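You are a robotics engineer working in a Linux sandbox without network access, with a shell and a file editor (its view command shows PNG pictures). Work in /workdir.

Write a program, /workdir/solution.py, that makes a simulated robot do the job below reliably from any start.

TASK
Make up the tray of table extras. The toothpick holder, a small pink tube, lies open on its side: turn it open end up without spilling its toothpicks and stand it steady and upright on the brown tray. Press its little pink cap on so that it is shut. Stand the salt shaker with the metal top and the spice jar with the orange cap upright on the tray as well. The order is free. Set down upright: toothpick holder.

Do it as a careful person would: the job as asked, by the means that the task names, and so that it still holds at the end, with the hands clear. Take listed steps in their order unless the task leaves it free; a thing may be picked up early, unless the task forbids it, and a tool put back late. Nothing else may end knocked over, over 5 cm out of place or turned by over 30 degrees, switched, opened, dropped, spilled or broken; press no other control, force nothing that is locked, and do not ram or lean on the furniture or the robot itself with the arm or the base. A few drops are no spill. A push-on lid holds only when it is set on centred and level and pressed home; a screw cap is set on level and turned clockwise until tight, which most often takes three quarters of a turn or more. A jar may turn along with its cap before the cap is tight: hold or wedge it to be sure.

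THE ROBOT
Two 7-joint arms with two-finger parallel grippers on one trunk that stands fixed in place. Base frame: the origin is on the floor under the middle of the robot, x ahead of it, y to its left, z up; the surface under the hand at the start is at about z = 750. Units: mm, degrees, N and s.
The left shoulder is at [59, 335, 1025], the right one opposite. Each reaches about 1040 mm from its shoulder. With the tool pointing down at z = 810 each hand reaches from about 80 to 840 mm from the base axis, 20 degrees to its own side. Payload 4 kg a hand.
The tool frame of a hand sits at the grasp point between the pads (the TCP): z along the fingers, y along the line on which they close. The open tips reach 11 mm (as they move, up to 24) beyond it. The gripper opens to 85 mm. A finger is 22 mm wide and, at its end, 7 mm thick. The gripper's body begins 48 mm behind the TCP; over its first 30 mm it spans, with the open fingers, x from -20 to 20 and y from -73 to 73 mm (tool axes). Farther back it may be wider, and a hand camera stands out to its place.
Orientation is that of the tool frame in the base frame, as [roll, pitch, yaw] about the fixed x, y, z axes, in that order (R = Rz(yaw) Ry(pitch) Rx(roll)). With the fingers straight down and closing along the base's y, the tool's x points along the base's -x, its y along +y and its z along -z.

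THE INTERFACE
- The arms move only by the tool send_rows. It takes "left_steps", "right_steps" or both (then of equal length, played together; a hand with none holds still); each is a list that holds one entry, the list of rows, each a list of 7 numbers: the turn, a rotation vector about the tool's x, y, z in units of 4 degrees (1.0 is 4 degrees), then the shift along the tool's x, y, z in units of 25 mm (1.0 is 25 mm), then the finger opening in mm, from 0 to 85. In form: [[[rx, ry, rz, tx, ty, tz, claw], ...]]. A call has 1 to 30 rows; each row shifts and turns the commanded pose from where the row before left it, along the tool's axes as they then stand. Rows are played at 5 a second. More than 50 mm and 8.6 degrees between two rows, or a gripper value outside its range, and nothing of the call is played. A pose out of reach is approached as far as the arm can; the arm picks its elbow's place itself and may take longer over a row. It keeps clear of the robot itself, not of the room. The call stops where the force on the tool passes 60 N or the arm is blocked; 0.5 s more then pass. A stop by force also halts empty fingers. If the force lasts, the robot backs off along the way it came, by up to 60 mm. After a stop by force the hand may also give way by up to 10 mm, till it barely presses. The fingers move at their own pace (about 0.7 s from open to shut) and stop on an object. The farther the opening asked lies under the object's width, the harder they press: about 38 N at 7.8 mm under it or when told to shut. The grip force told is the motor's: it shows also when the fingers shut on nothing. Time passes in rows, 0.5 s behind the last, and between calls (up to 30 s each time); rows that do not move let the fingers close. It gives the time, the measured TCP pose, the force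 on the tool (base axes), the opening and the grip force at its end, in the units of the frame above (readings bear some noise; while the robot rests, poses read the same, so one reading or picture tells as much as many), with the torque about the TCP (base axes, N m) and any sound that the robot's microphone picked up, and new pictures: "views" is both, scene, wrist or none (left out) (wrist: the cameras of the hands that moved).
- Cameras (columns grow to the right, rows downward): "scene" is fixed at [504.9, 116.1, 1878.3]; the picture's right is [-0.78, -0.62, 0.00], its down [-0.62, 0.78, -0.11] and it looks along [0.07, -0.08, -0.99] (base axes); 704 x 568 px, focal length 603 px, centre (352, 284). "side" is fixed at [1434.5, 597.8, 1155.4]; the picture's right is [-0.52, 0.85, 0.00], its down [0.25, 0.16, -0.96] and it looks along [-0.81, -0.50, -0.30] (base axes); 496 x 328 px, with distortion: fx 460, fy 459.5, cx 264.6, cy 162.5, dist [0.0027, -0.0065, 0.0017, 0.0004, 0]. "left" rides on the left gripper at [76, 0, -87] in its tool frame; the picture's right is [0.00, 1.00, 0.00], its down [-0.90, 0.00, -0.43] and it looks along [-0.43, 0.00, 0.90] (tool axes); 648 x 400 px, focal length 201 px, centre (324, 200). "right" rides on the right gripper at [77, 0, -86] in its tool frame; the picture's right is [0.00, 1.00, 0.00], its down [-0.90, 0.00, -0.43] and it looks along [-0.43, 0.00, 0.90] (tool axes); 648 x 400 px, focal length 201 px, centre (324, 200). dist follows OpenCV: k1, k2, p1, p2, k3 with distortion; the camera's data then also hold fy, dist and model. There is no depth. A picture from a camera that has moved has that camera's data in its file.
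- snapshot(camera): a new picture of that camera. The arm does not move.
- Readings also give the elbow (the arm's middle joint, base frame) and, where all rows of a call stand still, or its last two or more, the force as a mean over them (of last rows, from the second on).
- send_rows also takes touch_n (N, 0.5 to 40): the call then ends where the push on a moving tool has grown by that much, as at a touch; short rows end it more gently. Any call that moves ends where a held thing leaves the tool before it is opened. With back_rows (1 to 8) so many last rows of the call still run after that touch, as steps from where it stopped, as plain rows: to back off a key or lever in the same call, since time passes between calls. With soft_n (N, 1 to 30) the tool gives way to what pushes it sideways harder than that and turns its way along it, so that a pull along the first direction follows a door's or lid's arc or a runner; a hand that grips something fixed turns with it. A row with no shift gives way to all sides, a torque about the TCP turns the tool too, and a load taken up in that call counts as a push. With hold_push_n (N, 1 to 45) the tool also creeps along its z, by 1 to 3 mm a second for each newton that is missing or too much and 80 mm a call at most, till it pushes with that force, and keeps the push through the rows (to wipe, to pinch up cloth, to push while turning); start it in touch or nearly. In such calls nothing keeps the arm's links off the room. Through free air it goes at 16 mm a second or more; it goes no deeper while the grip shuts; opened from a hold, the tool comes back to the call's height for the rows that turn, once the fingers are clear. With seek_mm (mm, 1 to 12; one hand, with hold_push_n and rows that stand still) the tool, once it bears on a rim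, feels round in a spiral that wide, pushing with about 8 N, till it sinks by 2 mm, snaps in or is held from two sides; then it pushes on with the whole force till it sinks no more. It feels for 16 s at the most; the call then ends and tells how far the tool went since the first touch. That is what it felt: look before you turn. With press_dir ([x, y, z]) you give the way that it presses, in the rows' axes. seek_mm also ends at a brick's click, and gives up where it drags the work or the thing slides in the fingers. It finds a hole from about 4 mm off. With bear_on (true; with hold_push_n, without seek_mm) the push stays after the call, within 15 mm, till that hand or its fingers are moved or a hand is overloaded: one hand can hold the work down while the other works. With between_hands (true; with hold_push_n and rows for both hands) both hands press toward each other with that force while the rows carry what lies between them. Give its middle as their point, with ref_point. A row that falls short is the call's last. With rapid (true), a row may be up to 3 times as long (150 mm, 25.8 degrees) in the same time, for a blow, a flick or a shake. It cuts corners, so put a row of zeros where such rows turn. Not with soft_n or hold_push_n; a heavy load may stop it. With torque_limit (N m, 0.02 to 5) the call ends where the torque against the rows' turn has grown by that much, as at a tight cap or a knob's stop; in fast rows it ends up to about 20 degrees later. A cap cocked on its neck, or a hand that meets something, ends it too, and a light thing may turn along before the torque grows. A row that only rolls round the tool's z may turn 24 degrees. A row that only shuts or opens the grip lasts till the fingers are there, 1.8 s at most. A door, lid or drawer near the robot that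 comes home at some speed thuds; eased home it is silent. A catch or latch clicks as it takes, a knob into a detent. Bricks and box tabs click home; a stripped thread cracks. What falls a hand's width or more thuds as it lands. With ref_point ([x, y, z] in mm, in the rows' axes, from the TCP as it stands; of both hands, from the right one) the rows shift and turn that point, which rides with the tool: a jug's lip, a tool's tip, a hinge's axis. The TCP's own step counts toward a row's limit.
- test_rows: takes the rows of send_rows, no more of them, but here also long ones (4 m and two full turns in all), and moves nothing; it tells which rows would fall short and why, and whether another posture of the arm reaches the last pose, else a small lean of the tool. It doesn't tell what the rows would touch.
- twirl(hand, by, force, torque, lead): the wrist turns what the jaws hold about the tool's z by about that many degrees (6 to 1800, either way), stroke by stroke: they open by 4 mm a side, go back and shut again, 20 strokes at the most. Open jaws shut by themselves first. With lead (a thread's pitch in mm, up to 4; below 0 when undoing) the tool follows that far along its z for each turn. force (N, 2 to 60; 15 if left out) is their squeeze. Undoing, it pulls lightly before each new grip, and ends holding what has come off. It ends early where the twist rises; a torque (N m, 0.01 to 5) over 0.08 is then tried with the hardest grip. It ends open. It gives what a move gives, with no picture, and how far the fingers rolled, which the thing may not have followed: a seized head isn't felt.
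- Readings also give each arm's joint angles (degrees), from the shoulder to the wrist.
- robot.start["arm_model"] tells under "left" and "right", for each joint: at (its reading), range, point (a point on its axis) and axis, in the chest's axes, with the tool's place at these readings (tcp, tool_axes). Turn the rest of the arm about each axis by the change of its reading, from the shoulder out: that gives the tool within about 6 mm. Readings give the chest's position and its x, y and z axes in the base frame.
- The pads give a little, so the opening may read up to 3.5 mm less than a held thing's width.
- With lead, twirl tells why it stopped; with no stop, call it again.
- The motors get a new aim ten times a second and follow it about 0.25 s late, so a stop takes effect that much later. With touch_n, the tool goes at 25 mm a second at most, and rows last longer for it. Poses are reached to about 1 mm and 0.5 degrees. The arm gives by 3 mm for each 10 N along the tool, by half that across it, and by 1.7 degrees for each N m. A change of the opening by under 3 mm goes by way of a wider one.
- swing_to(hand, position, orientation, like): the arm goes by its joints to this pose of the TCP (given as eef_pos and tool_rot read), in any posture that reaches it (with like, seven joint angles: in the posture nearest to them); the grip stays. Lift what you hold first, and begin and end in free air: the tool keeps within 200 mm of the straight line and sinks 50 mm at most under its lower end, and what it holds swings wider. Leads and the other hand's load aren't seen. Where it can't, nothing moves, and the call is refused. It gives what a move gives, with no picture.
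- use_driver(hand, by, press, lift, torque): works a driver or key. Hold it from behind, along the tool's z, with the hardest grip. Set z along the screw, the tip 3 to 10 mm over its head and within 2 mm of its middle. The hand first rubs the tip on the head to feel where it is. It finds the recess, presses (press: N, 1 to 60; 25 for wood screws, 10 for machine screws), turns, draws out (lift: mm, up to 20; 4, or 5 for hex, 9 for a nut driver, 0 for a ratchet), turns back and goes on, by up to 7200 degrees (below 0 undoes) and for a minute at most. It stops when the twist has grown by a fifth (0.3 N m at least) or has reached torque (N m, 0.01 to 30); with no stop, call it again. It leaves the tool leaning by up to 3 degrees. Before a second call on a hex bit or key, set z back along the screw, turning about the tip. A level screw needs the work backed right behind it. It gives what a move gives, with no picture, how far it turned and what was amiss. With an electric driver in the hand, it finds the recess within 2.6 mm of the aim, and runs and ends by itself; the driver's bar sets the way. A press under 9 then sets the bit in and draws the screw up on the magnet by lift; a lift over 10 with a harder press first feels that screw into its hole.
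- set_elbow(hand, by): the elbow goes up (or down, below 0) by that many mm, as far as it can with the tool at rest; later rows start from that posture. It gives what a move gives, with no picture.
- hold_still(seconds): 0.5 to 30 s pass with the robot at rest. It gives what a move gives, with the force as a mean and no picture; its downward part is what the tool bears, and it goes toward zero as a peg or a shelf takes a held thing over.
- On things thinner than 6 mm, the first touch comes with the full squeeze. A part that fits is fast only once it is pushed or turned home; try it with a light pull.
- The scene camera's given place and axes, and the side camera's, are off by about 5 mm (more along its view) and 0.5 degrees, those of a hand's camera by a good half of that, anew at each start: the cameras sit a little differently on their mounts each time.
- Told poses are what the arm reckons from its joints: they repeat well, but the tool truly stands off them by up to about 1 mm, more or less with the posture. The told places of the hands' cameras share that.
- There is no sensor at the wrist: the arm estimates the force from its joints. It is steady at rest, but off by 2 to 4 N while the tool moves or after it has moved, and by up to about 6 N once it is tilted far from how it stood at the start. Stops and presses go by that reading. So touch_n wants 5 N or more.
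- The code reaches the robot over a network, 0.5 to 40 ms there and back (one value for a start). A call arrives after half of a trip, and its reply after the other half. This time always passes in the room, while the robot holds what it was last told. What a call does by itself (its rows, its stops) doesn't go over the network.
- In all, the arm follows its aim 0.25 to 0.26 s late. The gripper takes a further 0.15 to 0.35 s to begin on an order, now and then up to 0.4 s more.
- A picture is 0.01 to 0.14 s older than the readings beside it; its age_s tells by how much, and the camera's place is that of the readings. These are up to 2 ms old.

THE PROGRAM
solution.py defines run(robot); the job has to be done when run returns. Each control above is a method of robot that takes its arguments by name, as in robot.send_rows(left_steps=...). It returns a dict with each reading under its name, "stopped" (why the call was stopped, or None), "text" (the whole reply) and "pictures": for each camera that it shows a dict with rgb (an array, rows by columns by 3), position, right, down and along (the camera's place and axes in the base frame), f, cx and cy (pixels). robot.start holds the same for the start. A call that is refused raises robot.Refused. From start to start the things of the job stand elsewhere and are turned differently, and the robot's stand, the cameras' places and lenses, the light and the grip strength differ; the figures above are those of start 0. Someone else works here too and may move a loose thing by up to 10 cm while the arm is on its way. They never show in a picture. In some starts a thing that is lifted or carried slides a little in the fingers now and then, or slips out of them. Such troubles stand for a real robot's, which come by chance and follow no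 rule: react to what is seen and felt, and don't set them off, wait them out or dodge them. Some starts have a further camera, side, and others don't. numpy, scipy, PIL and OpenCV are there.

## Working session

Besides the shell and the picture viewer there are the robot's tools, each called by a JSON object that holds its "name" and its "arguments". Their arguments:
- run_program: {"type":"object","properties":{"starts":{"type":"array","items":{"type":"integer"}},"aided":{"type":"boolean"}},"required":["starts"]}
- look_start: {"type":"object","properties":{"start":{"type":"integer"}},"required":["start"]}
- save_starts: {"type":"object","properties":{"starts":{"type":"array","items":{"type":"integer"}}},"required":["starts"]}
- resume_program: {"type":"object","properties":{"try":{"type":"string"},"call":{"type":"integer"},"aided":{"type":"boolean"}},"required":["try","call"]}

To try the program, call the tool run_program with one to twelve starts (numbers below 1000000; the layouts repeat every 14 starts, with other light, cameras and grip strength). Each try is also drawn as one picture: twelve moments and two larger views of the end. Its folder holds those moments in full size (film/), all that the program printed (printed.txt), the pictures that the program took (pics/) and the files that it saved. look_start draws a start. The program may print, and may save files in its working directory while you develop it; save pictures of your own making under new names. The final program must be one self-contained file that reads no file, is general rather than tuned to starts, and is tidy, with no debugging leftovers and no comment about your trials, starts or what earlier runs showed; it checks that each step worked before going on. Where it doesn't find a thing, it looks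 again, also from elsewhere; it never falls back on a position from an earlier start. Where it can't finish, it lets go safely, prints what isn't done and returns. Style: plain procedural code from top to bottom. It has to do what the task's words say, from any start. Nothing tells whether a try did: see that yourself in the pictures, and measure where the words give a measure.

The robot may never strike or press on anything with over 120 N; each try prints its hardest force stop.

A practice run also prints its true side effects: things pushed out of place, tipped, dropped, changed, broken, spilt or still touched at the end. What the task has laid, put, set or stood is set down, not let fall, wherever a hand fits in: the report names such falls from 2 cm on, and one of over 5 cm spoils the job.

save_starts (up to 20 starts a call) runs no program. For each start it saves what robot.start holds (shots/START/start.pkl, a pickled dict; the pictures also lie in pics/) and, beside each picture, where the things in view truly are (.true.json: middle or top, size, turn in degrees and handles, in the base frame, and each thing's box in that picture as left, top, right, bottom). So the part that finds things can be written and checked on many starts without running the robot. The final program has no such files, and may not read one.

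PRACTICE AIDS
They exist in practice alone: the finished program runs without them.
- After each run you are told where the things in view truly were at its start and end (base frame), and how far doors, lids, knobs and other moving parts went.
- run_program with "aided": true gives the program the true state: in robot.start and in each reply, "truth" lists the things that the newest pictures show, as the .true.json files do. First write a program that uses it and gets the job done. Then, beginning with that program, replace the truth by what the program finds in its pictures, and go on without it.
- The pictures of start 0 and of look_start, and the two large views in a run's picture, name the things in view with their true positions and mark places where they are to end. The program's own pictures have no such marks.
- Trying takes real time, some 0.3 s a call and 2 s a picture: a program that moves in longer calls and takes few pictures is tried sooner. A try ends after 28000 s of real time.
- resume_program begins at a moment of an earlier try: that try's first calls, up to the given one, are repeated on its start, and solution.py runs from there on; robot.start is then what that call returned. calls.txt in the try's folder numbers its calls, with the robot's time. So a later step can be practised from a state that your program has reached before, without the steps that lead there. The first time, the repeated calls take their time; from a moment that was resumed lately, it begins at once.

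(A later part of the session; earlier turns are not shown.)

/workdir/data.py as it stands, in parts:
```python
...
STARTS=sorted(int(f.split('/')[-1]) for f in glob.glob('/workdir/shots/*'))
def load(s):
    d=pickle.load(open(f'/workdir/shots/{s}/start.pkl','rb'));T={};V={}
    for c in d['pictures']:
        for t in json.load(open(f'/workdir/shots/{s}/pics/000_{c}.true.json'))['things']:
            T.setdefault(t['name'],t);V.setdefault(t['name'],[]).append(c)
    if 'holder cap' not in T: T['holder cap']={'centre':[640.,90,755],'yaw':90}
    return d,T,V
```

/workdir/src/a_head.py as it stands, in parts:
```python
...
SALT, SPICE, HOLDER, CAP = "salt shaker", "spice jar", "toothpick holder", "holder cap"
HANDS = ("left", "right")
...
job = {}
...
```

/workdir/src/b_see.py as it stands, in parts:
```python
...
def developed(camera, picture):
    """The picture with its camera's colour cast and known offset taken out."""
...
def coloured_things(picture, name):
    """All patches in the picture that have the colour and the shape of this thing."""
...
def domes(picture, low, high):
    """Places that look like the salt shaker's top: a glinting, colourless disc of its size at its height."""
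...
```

```bash
cd /workdir; cat mot.py; echo -----; cat t7.py; echo -----; cat data.py; echo ----; cat pr.sh; echo; cat mont.py; echo ----; cat e5.py; ls runs
```

```text
import numpy as np, pickle
from scipy.spatial.transform import Rotation as Rot
np.set_printoptions(precision=2,suppress=True,linewidth=170)
job={}
def axes_of(pose):
    pose=np.asarray(pose,float)
    yaw,lean=np.radians(pose[...,3]),np.radians(pose[...,4])
    c,s,cl,sl=np.cos(yaw),np.sin(yaw),np.cos(lean),np.sin(lean)
    return np.stack([np.stack([c*cl,s*cl,sl],-1),np.stack([s,-c,0*c],-1),np.stack([c*sl,s*sl,-cl],-1)],-1)
def tool(hand):
    r=job['now'];return np.array(r[hand+'_eef_pos'],float),Rot.from_euler('xyz',r[hand+'_tool_rot'],degrees=True).as_matrix()
def here(hand):
    p,R=tool(hand);return np.array([*p,np.degrees(np.arctan2(R[0,1],-R[1,1])),np.degrees(np.arctan2(R[2,0],-R[2,2]))])
def joints(hand): return np.array(job['now'][hand+'_joint angles'],float)
def wrap(a,period=360): return (np.asarray(a)+period/2)%period-period/2
def forward(hand,q):
    m=job['model'][hand];N=len(q);R=np.tile(np.eye(3),(N,1,1));t=np.tile(job['chest'],(N,1));P=np.zeros((N,7,3));A=np.zeros((N,7,3))
    for j in range(7):
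        a=np.array(m['axis'][j]);a=a/np.linalg.norm(a);p=np.array(m['point'][j])
        P[:,j]=R@p+t;A[:,j]=R@a
        K=np.cross(np.eye(3),a);d=np.radians(q[:,j]-m['at'][j])[:,None,None]
        R=R@(np.eye(3)+np.sin(d)*K+(1-np.cos(d))*K@K);t=P[:,j]-R@p
    return R@np.array(m['tcp'])+t,R@np.array(m['tool_axes']).T,P,A
def follow(hand,q,pose,rounds=2):
    R=axes_of(pose)
    for _ in range(rounds):
        p0,R0,P,A=forward(hand,q)
        J=np.concatenate([np.cross(A,p0[:,None]-P)/300,A],2)
        e=np.concatenate([(pose[...,:3]-p0)/300,Rot.from_matrix(R@R0.transpose(0,2,1),).as_rotvec()],1)
        dq=(J@np.linalg.solve(J.transpose(0,2,1)@J+1e-3*np.eye(6),e[...,None]))[...,0]
        q=q+np.degrees(dq*np.minimum(1,0.5/(np.abs(dq).max(1,keepdims=True)+1e-9)))
    return q,np.linalg.norm(e,axis=1)*300
def postures(hand,pose):
    seeds=np.array([[0,40,q3,80,q5,q6,q7] for q3 in(-40,0,40) for q5 in (-90,0,90) for q6 in (-60,60) for q7 in(-90,90)],float)
    q,e=follow(hand,seeds,np.tile(pose,(len(seeds),1)),30);q=wrap(q)
    rg=np.array(job['model'][hand]['range']);marg=np.minimum(q-rg[:,0],rg[:,1]-q).min(1);el=forward(hand,q)[2][:,3,2]
    ok=(e<1)&(marg>5)
    c=-np.minimum(marg,35)-el/10+np.abs(q-joints(hand)).sum(1)/30
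    return q[ok][np.argsort(c[ok])]
def log(tag,hand,target=None):
    r=job['now'];extra=[l for l in r['text'].split('\n') if not l.startswith(('left_','right_','chest','t:')) and 'joints allow' not in l]
    print(tag,hand,'t',r['t'],here(hand),'' if target is None else 'err %s'%(np.r_[here(hand)[:3]-target[:3],wrap(here(hand)[3:]-target[3:])]),str(r["stopped"])[:60],"q",np.round(joints(hand)).astype(int),'F',r[hand+'_contact_force'],'w',r[hand+'_width'],r[hand+"_gripper_force"],[e[:150] for e in extra if e!=r["stopped"]])
def swing(hand,pose,like=None):
    pose=np.array(pose,float)
    if like is None: like=postures(hand,pose)[0]
    job['now']=job['robot'].swing_to(hand=hand,position=pose[:3].tolist(),orientation=Rot.from_matrix(axes_of(pose)).as_euler('xyz',degrees=True).tolist(),like=[float(v) for v in like])
    log('swing',hand,pose)
def move(hand,path,mm=25,deg=6,**kw):
    path=np.atleast_2d(np.array(path,float));a=here(hand);a[3]=path[0,3]+wrap(a[3]-path[0,3]);p,R=tool(hand);rows=[]
    for b in path:
        n=max(1,int(np.ceil(max(np.linalg.norm(b[:3]-a[:3])/mm,np.linalg.norm(b[3:]-a[3:])/deg))))
        for i in range(1,n+1):
            c=a+(b-a)*i/n;Rc=axes_of(c)
            rows.append([*map(float,Rot.from_matrix(R.T@Rc).as_rotvec(degrees=True)/4),*map(float,R.T@(c[:3]-p)/25),job['claw'][hand]]);p,R=c[:3],Rc
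        a=b
    for i in range(0,len(rows),30):
        k=dict(kw)
        if i+30<len(rows):k.pop('views',None)
        job['now']=job['robot'].send_rows(**{hand+'_steps':[rows[i:i+30]]},**k)
        if job['now']['stopped']:break
    log('move',hand,path[-1]);return job['now']
def grip(hand,claw,n=1,**kw):
    job['claw'][hand]=float(claw)
    job['now']=job['robot'].send_rows(**{hand+'_steps':[[[0,0,0,0,0,0,float(claw)]]*n]},**kw);log('grip %s'%claw,hand);return job['now']
def begin(robot):
    job.update(robot=robot,now=robot.start,claw={h:(85. if robot.start[h+'_gripper_force']<5 else 0.) for h in('left','right')})
    s=robot.start if 'arm_model' in robot.start else pickle.load(open('/workdir/shots/0/start.pkl','rb'))
    job.update(model=s['arm_model'],chest=np.array(s['chest position']))
def truth(*names):
    r=job['robot'].snapshot(camera='scene')
    T={t['name']:t for t in r['truth']}
    for n in names: print('   TRUE',n,{k:v for k,v in T.get(n,{}).items() if k!='name'})
    return T
-----
from data import *;import time,sys
exec(open('src/a_head.py').read()+open('src/b_see.py').read())
np.set_printoptions(precision=1,suppress=True,linewidth=170)
def one(s):
    d,T,V=load(s);job.clear();job.update(white={});job['scene offset']=np.zeros(3)
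    P={c:developed(c,d['pictures'][c]) for c in('scene','left','right')};o={};t0=time.time()
    tr=find_tray(P['scene']);line=f'{s} '
    if tr: job['tray']=tr;o['tray']=[*(tr['at']-T['canteen tray']['centre'][:2]),float(wrap(tr['heading']-T['canteen tray']['yaw'],180)),tr['score']]
    offs=[];bad=[]
    for n in(HOLDER,CAP,SPICE,SALT):
        c=np.array(T[n]['centre'][:2]);F={k:coloured_things(P[k],n) for k in P} if n!=SALT else {'scene':domes(P['scene'],*WORKSPACE)}
        for k,f in F.items():
            g=[t for t in f if size_of(t['at']-c)<35]
            if g:
                o[n,k=='scene']=[size_of(g[0]['at']-c),g[0]['misfit']]
                if g[0]['lying']!=(n==HOLDER): bad.append((n,k,'lying?'))
                if n==HOLDER:o['hh',k=='scene']=[abs(wrap(g[0]['heading']-45,180))]
                if n==CAP:o['ch',k=='scene']=[abs(wrap(g[0]['heading'],90))]
            elif k=='scene': bad.append((n,'missed'))
            w=[t for t in f if size_of(t['at']-c)>=35]
            if n==SALT:
                if w:o['saltfalse']=[w[0]['misfit']]
                if g and w and w[0]['misfit']<g[0]['misfit']+.05: bad.append((n,'rank',w[0]['at'],round(w[0]['misfit'],2),round(g[0]['misfit'],2)))
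            else: bad+=[(n,k,'false',t['at'],round(t['misfit'],1),t['lying']) for t in w]
            if k!='scene':
                offs+=[a['at']-b['at'] for a in f for b in F['scene'] if size_of(a['at']-b['at'])<35 and size_of(a['at']-P[k]['position'][:2])<1.2*(P[k]['position'][2]-TABLE)]
    off=np.median(offs,0) if offs else np.zeros(2)
    if tr:o['trayerr']=[size_of(np.array(o['tray'][:2])),size_of(o['tray'][:2]+off),len(offs)]
    else: bad.append('no tray')
    o['time']=[time.time()-t0]
    return s,o,bad
from multiprocessing import Pool
cv2.setNumThreads(1)
A={}
for s,o,bad in Pool(2).map(one,STARTS):
    if bad:print(s,*[str(b).replace('np.float64','').replace('np.float32','').replace('array','') for b in bad])
    for k,v in o.items():A.setdefault(k,[]).append(v)
np.set_printoptions(precision=2)
for k,v in A.items():print(k,len(v),*np.percentile(v,[0,50,90,100],0).T)
-----
import pickle,json,glob,numpy as np
STARTS=sorted(int(f.split('/')[-1]) for f in glob.glob('/workdir/shots/*'))
def load(s):
    d=pickle.load(open(f'/workdir/shots/{s}/start.pkl','rb'));T={};V={}
    for c in d['pictures']:
        for t in json.load(open(f'/workdir/shots/{s}/pics/000_{c}.true.json'))['things']:
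            T.setdefault(t['name'],t);V.setdefault(t['name'],[]).append(c)
    if 'holder cap' not in T: T['holder cap']={'centre':[640.,90,755],'yaw':90}
    return d,T,V
----
#!/bin/bash
# compact print of the newest (or given) run
R=${1:-$(ls -d runs/* | tail -1)}
sed -E "s/'size': \[[^]]*\], //; s/ q \[[^]]*\]//; s/'//g; s/ +/ /g; s/toothpick //; s/foot_top_z/z/; s/the force on the tool change/F/" $R/printed.txt | cut -c1-${2:-200}

import sys
from PIL import Image, ImageDraw
# mont.py out ncols scale [crop=l,t,r,b] files...
out,n,sc=sys.argv[1],int(sys.argv[2]),float(sys.argv[3]);fs=sys.argv[4:];crop=None
if fs[0].startswith('crop='): crop=eval(fs[0][5:]);fs=fs[1:]
ims=[]
for f in fs:
    i=Image.open(f).convert('RGB')
    if crop:i=i.crop(crop)
    i=i.resize((int(i.width*sc),int(i.height*sc)),Image.BICUBIC);ImageDraw.Draw(i).text((2,2),f[-32:],fill=(255,255,0));ims.append(i)
W=max(i.width for i in ims);H=max(i.height for i in ims)
o=Image.new('RGB',(W*n,H*((len(ims)+n-1)//n)))
for j,i in enumerate(ims): o.paste(i,((j%n)*W,(j//n)*H))
o.save(out)
----
def run(robot):
    begin(robot);T={t['name']:t for t in robot.start['truth']}
    for h in('left','right'): a=here(h);a[2]=1100;move(h,a)
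    for n,hz in(('salt shaker',54),('spice jar',64)):
        c=np.array(T[n]['centre'][:2]);h='left' if c[1]>0 else 'right';sh=np.array([59,335 if h=='left' else -335])
        d=np.linalg.norm(c-sh);y=np.degrees(np.arctan2(*(c-sh)[::-1]));lean=float(np.degrees(np.arcsin(np.clip((d-680)/309,0,.87))));hd=(c-sh)/d
        p=c-hd*50*np.sin(np.radians(lean));grip(h,65)
        try: swing(h,[*(p-hd*30*(lean>0)),1080,y,lean])
        except Exception as e: print(repr(e));continue
        move(h,[*p,895,y,lean],views='wrist')
        move(h,[*(c+p)/2,(895+750+hz)/2,y,lean],views='wrist')
        move(h,[*c,750+hz,y,lean],views='wrist',touch_n=10)
        grip(h,0,views='wrist');move(h,[*(c-hd*20),750+hz+35,y,lean],views='wrist');truth(n)
        move(h,[*c,750+hz+5,y,lean]);move(h,[*c,750+hz-5,y,lean],mm=1.5,touch_n=6);grip(h,65);move(h,[[*p,895,y,lean],[*(p-hd*200*(lean>0)),1080,y,lean]]);truth(n)
002_start0
003_start0
004_start0
005_start0
006_start0
009_start0
009_start7
```

```bash
cd /workdir; rm -f v/m.png; python mont.py v/m.png 3 0.75 shots/0/pics/000_scene.png shots/1/pics/000_scene.png shots/3/pics/000_scene.png shots/5/pics/000_scene.png shots/7/pics/000_scene.png shots/12/pics/000_scene.png; cat > t8.py <<'E'
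from data import *
for s in range(14):
    d,T,V=load(s)
    g=lambda n:np.round(T[n]['centre'][:2]).astype(int).tolist()
    print(s,'tray',g('canteen tray'),round(T['canteen tray']['yaw']),'hold',g('toothpick holder'),'cap',g('holder cap'),'salt',g('salt shaker'),'spice',g('spice jar'),'L',np.round(d['left_eef_pos']).astype(int).tolist(),'R',np.round(d['right_eef_pos']).astype(int).tolist())
d,T,V=load(0)
for n,t in T.items():print(n,{k:v for k,v in t.items() if k in('centre','size','top')})
E
python t8.py
```

```text
0 tray [606, 224] 90 hold [479, -161] cap [660, -140] salt [888, -100] spice [1013, 260] L [491, 232, 1024] R [524, -144, 992]
1 tray [539, 73] 5 hold [429, -161] cap [610, -140] salt [930, 147] spice [941, -89] L [434, 152, 1070] R [414, -200, 1077]
2 tray [505, 202] 82 hold [429, -161] cap [610, -140] salt [781, 38] spice [940, 239] L [418, 191, 1073] R [511, -186, 999]
3 tray [520, 170] -90 hold [379, -161] cap [560, -140] salt [890, 122] spice [815, 247] L [479, 256, 1048] R [423, -180, 1079]
4 tray [561, 242] 86 hold [429, -111] cap [610, -90] salt [683, -51] spice [891, 43] L [502, 208, 1019] R [427, -170, 1072]
5 tray [570, 120] -90 hold [429, -211] cap [610, -190] salt [663, -133] spice [890, 190] L [489, 238, 1067] R [481, -253, 1029]
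6 tray [460, 189] -177 hold [379, -161] cap [560, -140] salt [797, 11] spice [850, 229] L [459, 291, 1047] R [421, -185, 1087]
7 tray [704, -191] 6 hold [821, 111] cap [640, 90] salt [214, 102] spice [327, -37] L [496, 221, 1058] R [497, -218, 1008]
8 tray [548, 138] -99 hold [429, -161] cap [610, -140] salt [860, -83] spice [972, -82] L [522, 153, 992] R [537, -323, 1004]
9 tray [440, 182] 101 hold [379, -111] cap [560, -90] salt [680, 131] spice [957, 62] L [538, 244, 998] R [435, -151, 1079]
10 tray [543, 204] -85 hold [479, -161] cap [660, -140] salt [969, -44] spice [987, 81] L [543, 314, 999] R [514, -178, 1000]
11 tray [626, 93] 8 hold [429, -211] cap [610, -190] salt [722, -139] spice [904, 240] L [439, 135, 1046] R [427, -170, 1067]
12 tray [691, -162] 90 hold [821, 111] cap [640, 90] salt [581, 171] spice [226, -142] L [429, 166, 1088] R [503, -207, 1021]
13 tray [431, 139] -95 hold [379, -211] cap [560, -190] salt [845, 10] spice [892, 207] L [482, 250, 1070] R [487, -241, 1010]
toothpick holder {'centre': [479.0, -161.0, 764.0], 'size': [29.0, 29.0, 62.0]}
canteen tray {'centre': [606.0, 224.0, 761.0], 'size': [430.0, 320.0, 22.0]}
salt shaker {'centre': [888.0, -100.0, 794.0], 'size': [42.0, 42.0, 88.0]}
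spice jar {'centre': [1013.0, 260.0, 800.0], 'size': [43.0, 43.0, 100.0]}
holder cap {'centre': [660.0, -140.0, 755.0], 'size': [29.0, 29.0, 11.0]}
curry plate {'centre': [496.0, -317.0, 764.0], 'size': [185.0, 185.0, 28.0]}
jug lid {'centre': [682.0, -402.0, 970.0], 'size': [182.0, 149.0, 29.0]}
water jug {'centre': [660.0, -414.0, 859.0], 'size': [229.0, 150.0, 218.0]}
chicken scrap {'centre': [830.0, -232.0, 765.0], 'size': [26.0, 12.0, 7.0]}
chicken bone {'centre': [845.0, -239.0, 766.0], 'size': [33.0, 6.0, 6.0]}
flatbread piece {'centre': [865.0, -242.0, 758.0]}
yoghurt plate {'centre': [496.0, -505.0, 764.0], 'size': [185.0, 185.0, 28.0]}
tumbler {'centre': [730.0, 495.0, 796.0], 'size': [80.0, 78.0, 92.0]}
bread plate {'centre': [875.0, -255.0, 764.0], 'size': [185.0, 185.0, 28.0]}
```

View /workdir/v/m.png

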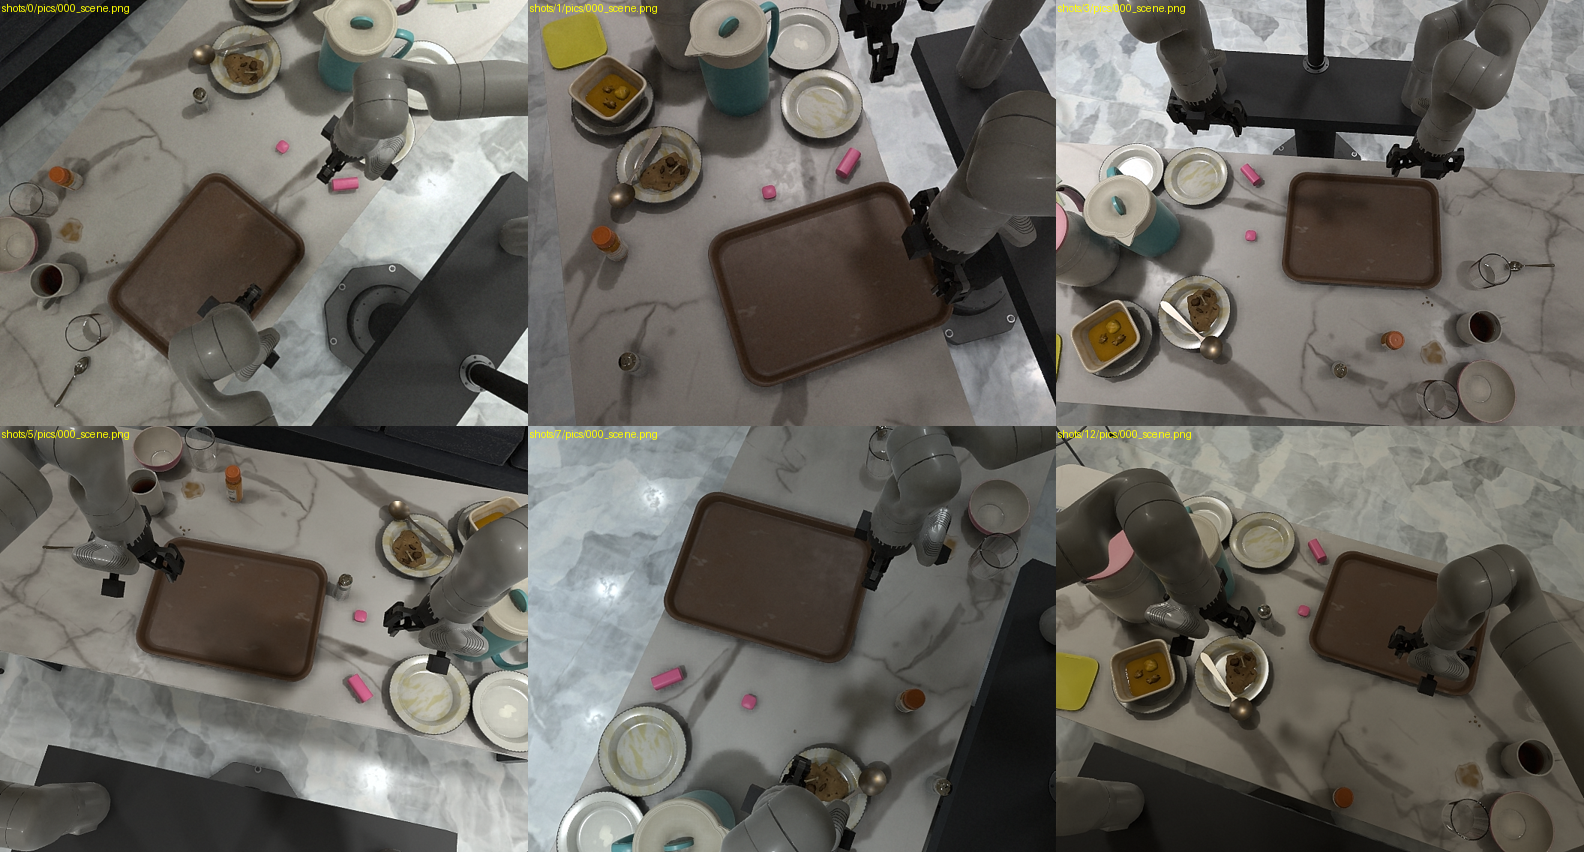

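```bash
cd /workdir; cat > t8.py <<'E'
from data import *
import pickle
W={}
for s in STARTS:
    d,T,V=load(s)
    for n,t in T.items():
        if 'centre' in t: W.setdefault(s%14,{}).setdefault(n,t)
pickle.dump(W,open('world.pkl','wb'))
for L in (0,7):
    print(L)
    for n,t in W[L].items():print('  ',n,np.round(t['centre']).astype(int).tolist(),t.get('size'),t.get('yaw'))
for L in range(14): print(L,[ (n,np.round(t['centre'][:2]).astype(int).tolist()) for n,t in W[L].items() if 'size' in t and t['size'][2]>50 and t['centre'][2]>775 and n not in('salt shaker','spice jar')])
d,T,V=load(0);print(d['arm_model']['left'])
E
python t8.py
```

```text
0
   toothpick holder [479, -161, 764] [29.0, 29.0, 62.0] -45.0
   canteen tray [606, 224, 761] [430.0, 320.0, 22.0] 90.0
   salt shaker [888, -100, 794] [42.0, 42.0, 88.0] -84.0
   spice jar [1013, 260, 800] [43.0, 43.0, 100.0] 6.0
   holder cap [660, -140, 755] [29.0, 29.0, 11.0] -90.0
   curry plate [496, -317, 764] [185.0, 185.0, 28.0] -50.0
   jug lid [682, -402, 970] [182.0, 149.0, 29.0] 28.0
   water jug [660, -414, 859] [229.0, 150.0, 218.0] 28.0
   chicken scrap [830, -232, 765] [26.0, 12.0, 7.0] -117.0
   chicken bone [845, -239, 766] [33.0, 6.0, 6.0] -142.0
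   flatbread piece [865, -242, 758] None None
   yoghurt plate [496, -505, 764] [185.0, 185.0, 28.0] -15.0
   tumbler [730, 495, 796] [80.0, 78.0, 92.0] -90.0
   bread plate [875, -255, 764] [185.0, 185.0, 28.0] -80.0
7
   toothpick holder [821, 111, 764] [29.0, 29.0, 62.0] 135.0
   canteen tray [704, -191, 761] [430.0, 320.0, 22.0] 6.0
   salt shaker [214, 102, 794] [42.0, 42.0, 88.0] -143.0
   spice jar [327, -37, 800] [43.0, 43.0, 100.0] 64.0
   jug lid [617, 353, 970] [182.0, 149.0, 29.0] -152.0
   water jug [640, 364, 859] [229.0, 150.0, 218.0] -152.0
   chicken scrap [449, 209, 767] [26.0, 22.0, 11.0] 110.0
   lid [327, -37, 844] [39.0, 39.0, 18.0] 64.0
   chicken bone [455, 189, 766] [33.0, 6.0, 6.0] 38.0
   bread plate [425, 205, 764] [185.0, 185.0, 28.0] 100.0
   serving spoon [383, 207, 780] [208.0, 55.0, 11.0] 56.0
   flatbread piece [435, 192, 758] None None
   potato piece [373, 397, 777] [37.0, 31.0, 36.0] 52.0
   holder cap [640, 90, 755] None 90
   chicken piece [342, 378, 777] [42.0, 25.0, 36.0] 130.0
   food tub [351, 395, 788] [136.0, 127.0, 66.0] 129.0
   tub lid [275, 600, 754] [148.0, 139.0, 9.0] 98.0
   bread bowl [430, 865, 773] [196.0, 191.0, 47.0] 90.0
   underplate [348, 391, 764] [185.0, 185.0, 28.0] 110.0
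   tumbler [265, -400, 796] [80.0, 78.0, 92.0] 90.0
0 [('water jug', [660, -414]), ('tumbler', [730, 495])]
1 [('water jug', [610, -414]), ('tumbler', [680, 495])]
2 [('water jug', [610, -414]), ('tumbler', [680, 495]), ('mug', [815, 475])]
3 [('water jug', [560, -414]), ('tumbler', [630, 495]), ('mug', [765, 475])]
4 [('water jug', [610, -364]), ('tumbler', [680, 545]), ('mug', [815, 525])]
5 [('water jug', [610, -464]), ('tumbler', [680, 445])]
6 [('water jug', [560, -414]), ('tumbler', [630, 495]), ('mug', [765, 475])]
7 [('water jug', [640, 364]), ('food tub', [351, 395]), ('tumbler', [265, -400])]
8 [('water jug', [610, -414]), ('tumbler', [680, 495]), ('mug', [815, 475])]
9 [('water jug', [560, -364]), ('tumbler', [630, 545]), ('mug', [765, 525])]
10 [('water jug', [660, -414]), ('tumbler', [730, 495]), ('mug', [865, 475])]
11 [('water jug', [610, -464]), ('tumbler', [680, 445])]
12 [('water jug', [640, 364]), ('food tub', [351, 395]), ('tumbler', [265, -400]), ('mug', [435, -525])]
13 [('water jug', [560, -464]), ('tumbler', [630, 445]), ('mug', [765, 425])]
{'at': [-13.43, 24.23, -39.04, 85.59, 15.45, 75.74, 153.01], 'range': [[-175.0, 175.0], [-126.0, 126.0], [-175.0, 175.0], [2.0, 145.0], [-175.0, 175.0], [-117.0, 117.0], [-175.0, 175.0]], 'point': [[60.0, 330.0, -128.4], [58.8, 335.2, 0.0], [141.3, 361.5, 191.8], [222.8, 375.9, 385.3], [400.4, 278.6, 335.4], [491.7, 231.9, 309.1], [491.4, 231.8, 141.7]], 'axis': [[0.0, 0.0, -1.0], [-0.2323, 0.9727, 0.0], [0.3992, 0.0953, 0.9119], [0.3783, 0.8889, -0.2585], [0.8634, -0.4395, -0.2477], [0.4535, 0.8912, -0.0005], [-0.0015, 0.0002, -1.0]], 'slides': [False, False, False, False, False, False, False], 'tcp': [491.2, 231.8, -0.4], 'tool_axes': [[-1.0, -0.0003, 0.0015], [-0.0003, 1.0, 0.0002], [-0.0015, 0.0002, -1.0]]}
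```

```bash
cd /workdir; cat runs/009_start7/printed.txt | cut -c1-260 | head -40; cat runs/009_start7/calls.txt | head -20; ls runs/009_start7 runs/009_start7/pics
```

```text
move left t 1.0 [ 496.3  221.5 1100.2 -179.9   -0.1] err [-0.2  0.1  0.2 -0.  -0.1] None q [-16  25 -48  73  18  90 150] F [0.2, 0.9, -0.9] w 85.2 0.0 []
move right t 2.3 [ 496.8 -218.4 1099.9 -179.9    0. ] err [-0.3 -0.5 -0.1  0.  -0.1] None q [-19  28 -57  72  23  91 146] F [1.3, -0.7, 1.4] w 85.2 0.1 []
grip 65 left t 3.4 [ 496.   221.1 1099.8 -179.9   -0. ]  None q [-15  25 -48  73  19  90 150] F [0.0, 0.4, -0.4] w 65.2 0.0 []
swing left t 11.1 [ 214.   102.1 1080.   -56.5    0.1] err [ 0.    0.1   0.   -0.13  0.1 ] None q [ -2  -6 -50 104  -5  80   9] F [0.5, -0.7, -1.5] w 65.2 0.1 []
move left t 13.2 [214.3 102.  894.8 -56.1  -0.3] err [ 0.3   0.   -0.2   0.27 -0.3 ] None q [ 12  16 -53 128  19  44 -21] F [0.0, 0.4, 0.9] w 65.2 0.0 []
move left t 14.2 [213.9 102.1 849.4 -56.5   0.2] err [-0.1   0.1  -0.1  -0.13  0.2 ] None q [ 19  22 -45 132  28  34 -30] F [0.5, 0.7, 0.7] w 65.2 0.1 []
move left t 16.5 [214.6 102.2 804.7 -56.5   0.3] err [ 0.6   0.2   0.7  -0.13  0.3 ] None q [ 30  28 -34 136  39  25 -40] F [0.5, -0.4, 0.8] w 65.2 0.1 []
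grip 0 left t 18.1 [214.5 102.4 804.8 -56.5  -0.1]  None q [ 30  28 -34 136  39  26 -40] F [-0.2, 0.2, 1.0] w 38.8 25.4 []
move left t 19.0 [202.5 118.8 839.3 -56.1   0.2] err [-0.42  0.15  0.3   0.27  0.2 ] None q [ 21  22 -43 137  30  30 -32] F [-0.7, -0.5, -0.7] w 38.8 26.0 []
   TRUE salt shaker {'centre': [202.0, 119.0, 828.0], 'size': [42.0, 42.0, 88.0], 'yaw': -142.0, 'tilt': 0, 'foot_top_z': [784.0, 873.0]}
move left t 19.9 [214.4 101.4 808.3 -56.5  -0.1] err [ 0.4  -0.6  -0.7  -0.13 -0.1 ] None q [ 28  28 -36 135  39  27 -40] F [-1.0, 1.6, -0.7] w 38.8 25.5 []
move left t 21.6 [213.9 101.8 804.9 -56.5  -0.2] err [-0.1  -0.2   5.9  -0.13 -0.2 ] stopped in row 6 (left hand): the force on the tool changed  q [ 28  29 -36 135  39  26 -40] F [-0.3, 2.5, 1.4] w 38.8 25.6 []
grip 65 left t 22.6 [213.9 101.8 804.9 -56.5  -0.2]  None q [ 28  29 -35 135  39  26 -40] F [-0.2, 1.7, 0.6] w 65.6 0.1 []
move left t 25.6 [ 212.9  102.6 1079.2  -56.     0.4] err [-1.1   0.6  -0.8   0.37  0.4 ] None q [ -7  -7 -54 104  -6  80  10] F [0.2, 0.2, -2.6] w 65.6 0.0 []
   TRUE salt shaker {'centre': [213.0, 102.0, 794.0], 'size': [42.0, 42.0, 88.0], 'yaw': -142.0, 'tilt': 0, 'foot_top_z': [750.0, 838.0]}
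grip 65 right t 26.9 [ 496.9 -218.4 1099.8 -179.9    0.1]  None q [-19  28 -57  72  23  92 146] F [1.1, 0.1, 1.2] w 65.2 0.0 []
swing right t 35.3 [ 327.4  -37.4 1079.8   48.2    0. ] err [ 0.4  -0.4  -0.2   0.17  0.  ] None q [ 21  15 -34  86   8  82  -8] F [-0.5, -1.7, 1.9] w 65.2 0.0 []
move right t 37.4 [326.5 -36.1 895.2  48.2  -0.1] err [-0.5   0.9   0.2   0.17 -0.1 ] None q [ 25  26 -31 108  17  50 -17] F [1.3, -2.0, 3.3] w 65.2 0.1 []
move right t 38.3 [326.1 -37.2 853.8  47.8  -0.2] err [-0.9  -0.2  -0.7  -0.23 -0.2 ] None q [ 27  30 -29 111  20  44 -20] F [1.3, -0.5, 1.8] w 65.2 0.1 []
move right t 40.5 [326.9 -36.6 814.8  47.8   0. ] err [-0.1   0.4   0.8  -0.23  0.  ] None q [ 29  34 -26 114  23  37 -22] F [0.6, -0.9, 2.2] w 65.2 0.1 []
grip 0 right t 42.4 [327.4 -36.2 815.6  47.7   0.4]  None q [ 30  34 -25 114  24  37 -22] F [2.2, -2.5, 3.2] w 43.6 24.6 []
move right t 43.3 [313.4 -53.  848.3  48.2  -0. ] err [-0.23 -1.13 -0.7   0.17  0.  ] None q [ 26  29 -29 116  20  40 -19] F [1.5, -2.3, 0.3] w 43.6 24.5 []
   TRUE spice jar {'centre': [313.0, -53.0, 833.0], 'size': [43.0, 43.0, 100.0], 'yaw': 65.0, 'tilt': 1, 'foot_top_z': [782.0, 883.0]}
move right t 44.2 [326.7 -36.1 817.8  48.3  -0.1] err [-0.3   0.9  -1.2   0.27 -0.1 ] None q [ 29  34 -26 113  23  38 -21] F [1.1, -2.1, -0.3] w 43.6 24.9 []
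move right t 45.8 [327.8 -36.8 815.8  48.2   0. ] err [0.8  0.2  6.8  0.17 0.  ] stopped in row 6 (right hand): the force on the tool changed q [ 30  34 -25 113  24  37 -22] F [0.5, -0.6, 1.5] w 43.6 24.7 []
grip 65 right t 47.1 [327.9 -36.8 815.7  48.2   0. ]  None q [ 30  34 -25 113  24  37 -22] F [1.0, -0.2, 1.2] w 64.8 0.1 []
move right t 50.0 [ 326.8  -37.7 1079.6   47.7    0.2] err [-0.2  -0.7  -0.4  -0.33  0.2 ] None q [ 22  14 -34  86   8  82  -8] F [2.1, -3.0, 1.7] w 64.8 0.0 []
   TRUE spice jar {'centre': [328.0, -38.0, 800.0], 'size': [43.0, 43.0, 100.0], 'yaw': 65.0, 'tilt': 0, 'foot_top_z': [750.0, 850.0]}
1 1.0 s send_rows
2 2.3 s send_rows
3 3.4 s send_rows
4 11.1 s swing_to
5 13.2 s send_rows
6 14.2 s send_rows
7 16.5 s send_rows
8 18.1 s send_rows
9 19.0 s send_rows
10 19.0 s snapshot
11 19.9 s send_rows
12 21.6 s send_rows
13 22.6 s send_rows
14 25.6 s send_rows
15 25.6 s snapshot
16 26.9 s send_rows
17 35.3 s swing_to
18 37.4 s send_rows
19 38.3 s send_rows
20 40.5 s send_rows
runs/009_start7:
calls.txt
film
film.png
pics
printed.txt
solution.py

runs/009_start7/pics:
000_left.json
000_left.png
000_right.json
000_right.png
000_scene.json
000_scene.png
000_side.json
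000_side.png
006_left.json
006_left.png
007_left.json
007_left.png
008_left.json
008_left.png
010_left.json
010_left.png
011_left.json
011_left.png
012_scene.json
012_scene.png
018_scene.json
018_scene.png
022_right.json
022_right.png
023_right.json
023_right.png
024_right.json
024_right.png
026_right.json
026_right.png
027_right.json
027_right.png
028_scene.json
028_scene.png
034_scene.json
034_scene.png
```

```bash
cd /workdir; ls runs/004_start0/pics runs/005_start0/pics runs/006_start0/pics | grep png | tr '\n' ' '; rm -f v/m.png; python mont.py v/m.png 4 0.62 $(ls runs/009_start0/pics/*_left.png runs/009_start0/pics/*_right.png runs/009_start7/pics/*_left.png runs/009_start7/pics/*_right.png | grep -v /000_)
```

```text
000_left.png 000_right.png 000_scene.png 000_side.png 006_right.png 007_right.png 008_right.png 009_right.png 011_scene.png 012_right.png 014_right.png 016_scene.png 017_right.png 018_scene.png 019_right.png 020_right.png 020_scene.png 021_right.png 022_right.png 022_scene.png 023_scene.png 024_right.png 025_scene.png 026_right.png 027_scene.png 028_right.png 028_scene.png 030_scene.png 031_right.png 033_right.png 038_right.png 051_right.png 052_right.png 054_right.png 055_right.png 056_scene.png 057_right.png 058_right.png 059_scene.png 060_right.png 061_scene.png 062_right.png 063_scene.png 064_right.png 065_scene.png 066_right.png 067_scene.png 068_right.png 073_right.png 074_scene.png 075_right.png 076_scene.png 059_right.png 061_scene.png 064_right.png 066_scene.png 068_scene.png 071_right.png 073_scene.png 075_scene.png 078_right.png 080_scene.png 082_scene.png 087_scene.png 089_scene.png 092_right.png 094_scene.png 096_right.png 097_scene.png 
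```

View /workdir/v/m.png

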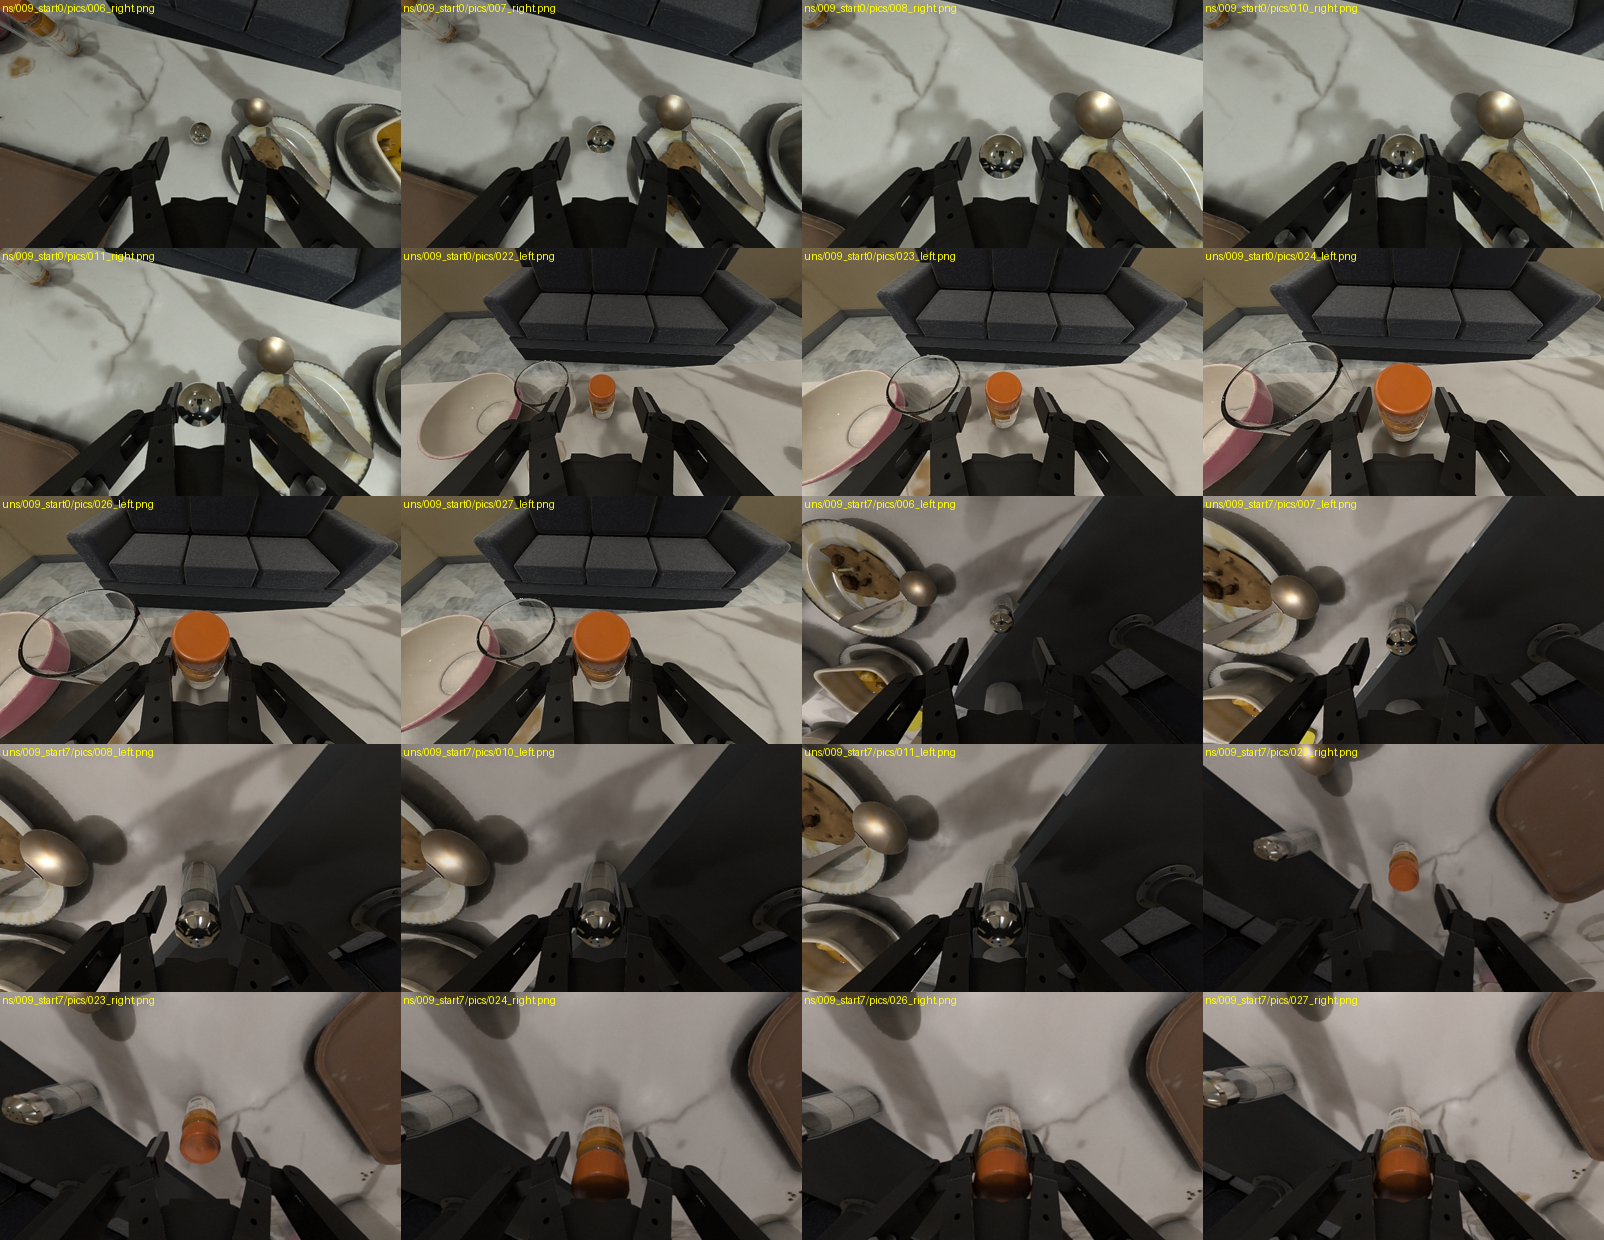

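```bash
cd /workdir; cat > lib.py <<'E'
import json,glob,numpy as np
from PIL import Image
def pic(f):
    j=json.load(open(f[:-4]+'.json'));j={k:(np.array(v,float) if k in('position','right','down','along') else v) for k,v in j.items()}
    j['rgb']=np.array(Image.open(f).convert('RGB'));return j
def cam(f): return f[:-4].split('_')[-1]
E
cat runs/009_start0/pics/006_right.json; echo
cat > t9.py <<'E'
from lib import *
exec(open('src/a_head.py').read()+open('src/b_see.py').read())
np.set_printoptions(precision=1,suppress=True,linewidth=170)
for run,salt,spice in(('009_start0',(888,-100),(1013,260)),('009_start7',(214,102),(327,-37))):
    job.clear();job.update(white={});job['scene offset']=np.zeros(3)
    for c in HANDS: developed(c,pic(f'runs/{run}/pics/000_{c}.png'))
    for f in sorted(glob.glob(f'runs/{run}/pics/*.png')):
        if cam(f) not in HANDS or '/000' in f: continue
        P=developed(cam(f),pic(f));s=np.array(salt,float)
        if int(f[-13:].split('_')[0].strip('/s')[-3:])<15: print(f[-13:],[(t['at']-s,round(float(t['misfit']),2)) for t in domes(P,s-130,s+130)])
        else: print(f[-13:],[(t['at']-spice,t['lying'],round(t['misfit'],2)) for t in coloured_things(P,SPICE)])
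E
python t9.py;rm -f v/m.png; python mont.py v/m.png 4 1.2 "crop=(160,90,490,330)" $(ls runs/004_start0/pics/*_right.png runs/005_start0/pics/05*_right.png | grep -v /000_ | head -24)
```

```text
{"position": [870.8, -105.4, 1012.1], "right": [0.2681, -0.9634, -0.0068], "down": [-0.947, -0.2623, -0.1856], "along": [0.177, 0.0562, -0.9826], "f": 200.9, "cx": 324.0, "cy": 200.0, "age_s": 0.038}
006_right.png [(array([3.5, 2. ]), 0.15), (array([-25., -52.]), 0.64), (array([ -85. , -122.5]), 0.71), (array([-43. ,  51.5]), 0.71), (array([ 12.5, -65.5]), 0.76), (array([-91. , 129.5]), 0.83), (array([  -5.5, -125.5]), 0.86), (array([-76. , -56.5]), 0.87), (array([-115. ,   63.5]), 0.88), (array([  29., -130.]), 0.89)]
007_right.png [(array([5., 2.]), 0.02), (array([-52., -91.]), 0.6), (array([ 20., -55.]), 0.71), (array([-25.,  41.]), 0.71), (array([-91., 122.]), 0.77), (array([-34. , -41.5]), 0.8), (array([-49. ,  42.5]), 0.82), (array([  -1. , -104.5]), 0.83)]
008_right.png [(array([5. , 0.5]), 0.11), (array([-22.,  26.]), 0.63), (array([ 18.5, -56.5]), 0.63), (array([-35.5,  54.5]), 0.64), (array([-22., -49.]), 0.66), (array([ -4. , -62.5]), 0.69), (array([   3.5, -109. ]), 0.79), (array([-44.5,  30.5]), 0.81)]
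010_right.png [(array([6.5, 2. ]), 0.26), (array([-29.5,  42.5]), 0.67), (array([ 23. , -62.5]), 0.76), (array([-23.5, -40. ]), 0.77), (array([ -2.5, -50.5]), 0.77), (array([   3.5, -109. ]), 0.8), (array([-16., -76.]), 0.85)]
011_right.png [(array([-11.5,  -5.5]), 0.22), (array([-56.5,  50. ]), 0.69), (array([-115.,   68.]), 0.72), (array([-41.5, -71.5]), 0.74), (array([  2. , -44.5]), 0.75), (array([-71.5, -88. ]), 0.79), (array([  -2.5, -112. ]), 0.86)]
/022_left.png [(array([2.3, 1.6]), False, np.float64(0.71))]
/023_left.png [(array([3.1, 1.1]), False, np.float64(0.96))]
/024_left.png [(array([4.6, 0.6]), False, np.float64(1.25))]
/026_left.png [(array([3.8, 0.4]), False, np.float64(1.22))]
/027_left.png []
/006_left.png [(array([2., 2.]), 0.3), (array([111.5,  27.5]), 0.69), (array([90.5, -5.5]), 0.84)]
/007_left.png [(array([2., 2.]), 0.37), (array([107.,  20.]), 0.69), (array([ 83., -10.]), 0.77), (array([122. ,  -5.5]), 0.78), (array([32., 50.]), 0.88), (array([ 90.5, 116. ]), 0.88)]
/008_left.png [(array([ 5. , -2.5]), 0.25), (array([95.,  2.]), 0.65), (array([107. , -17.5]), 0.66), (array([12.5, 36.5]), 0.83), (array([ 75.5, -16. ]), 0.85), (array([80. , 81.5]), 0.86), (array([-109. ,  -53.5]), 0.87)]
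/010_left.png [(array([ 11. , -11.5]), 0.3), (array([95.,  2.]), 0.59), (array([-7. , 24.5]), 0.7), (array([ 75.5, -16. ]), 0.87), (array([-107.5,  -53.5]), 0.88)]
/011_left.png [(array([-23.5,  44. ]), 0.39), (array([102.5,  23. ]), 0.65), (array([-43.,  74.]), 0.66), (array([77., -4.]), 0.74), (array([119. ,  -2.5]), 0.76)]
022_right.png [(array([-0.5, -0.3]), False, np.float64(0.95))]
023_right.png [(array([-1.4, -0.4]), False, np.float64(1.18))]
024_right.png []
026_right.png []
027_right.png []
```

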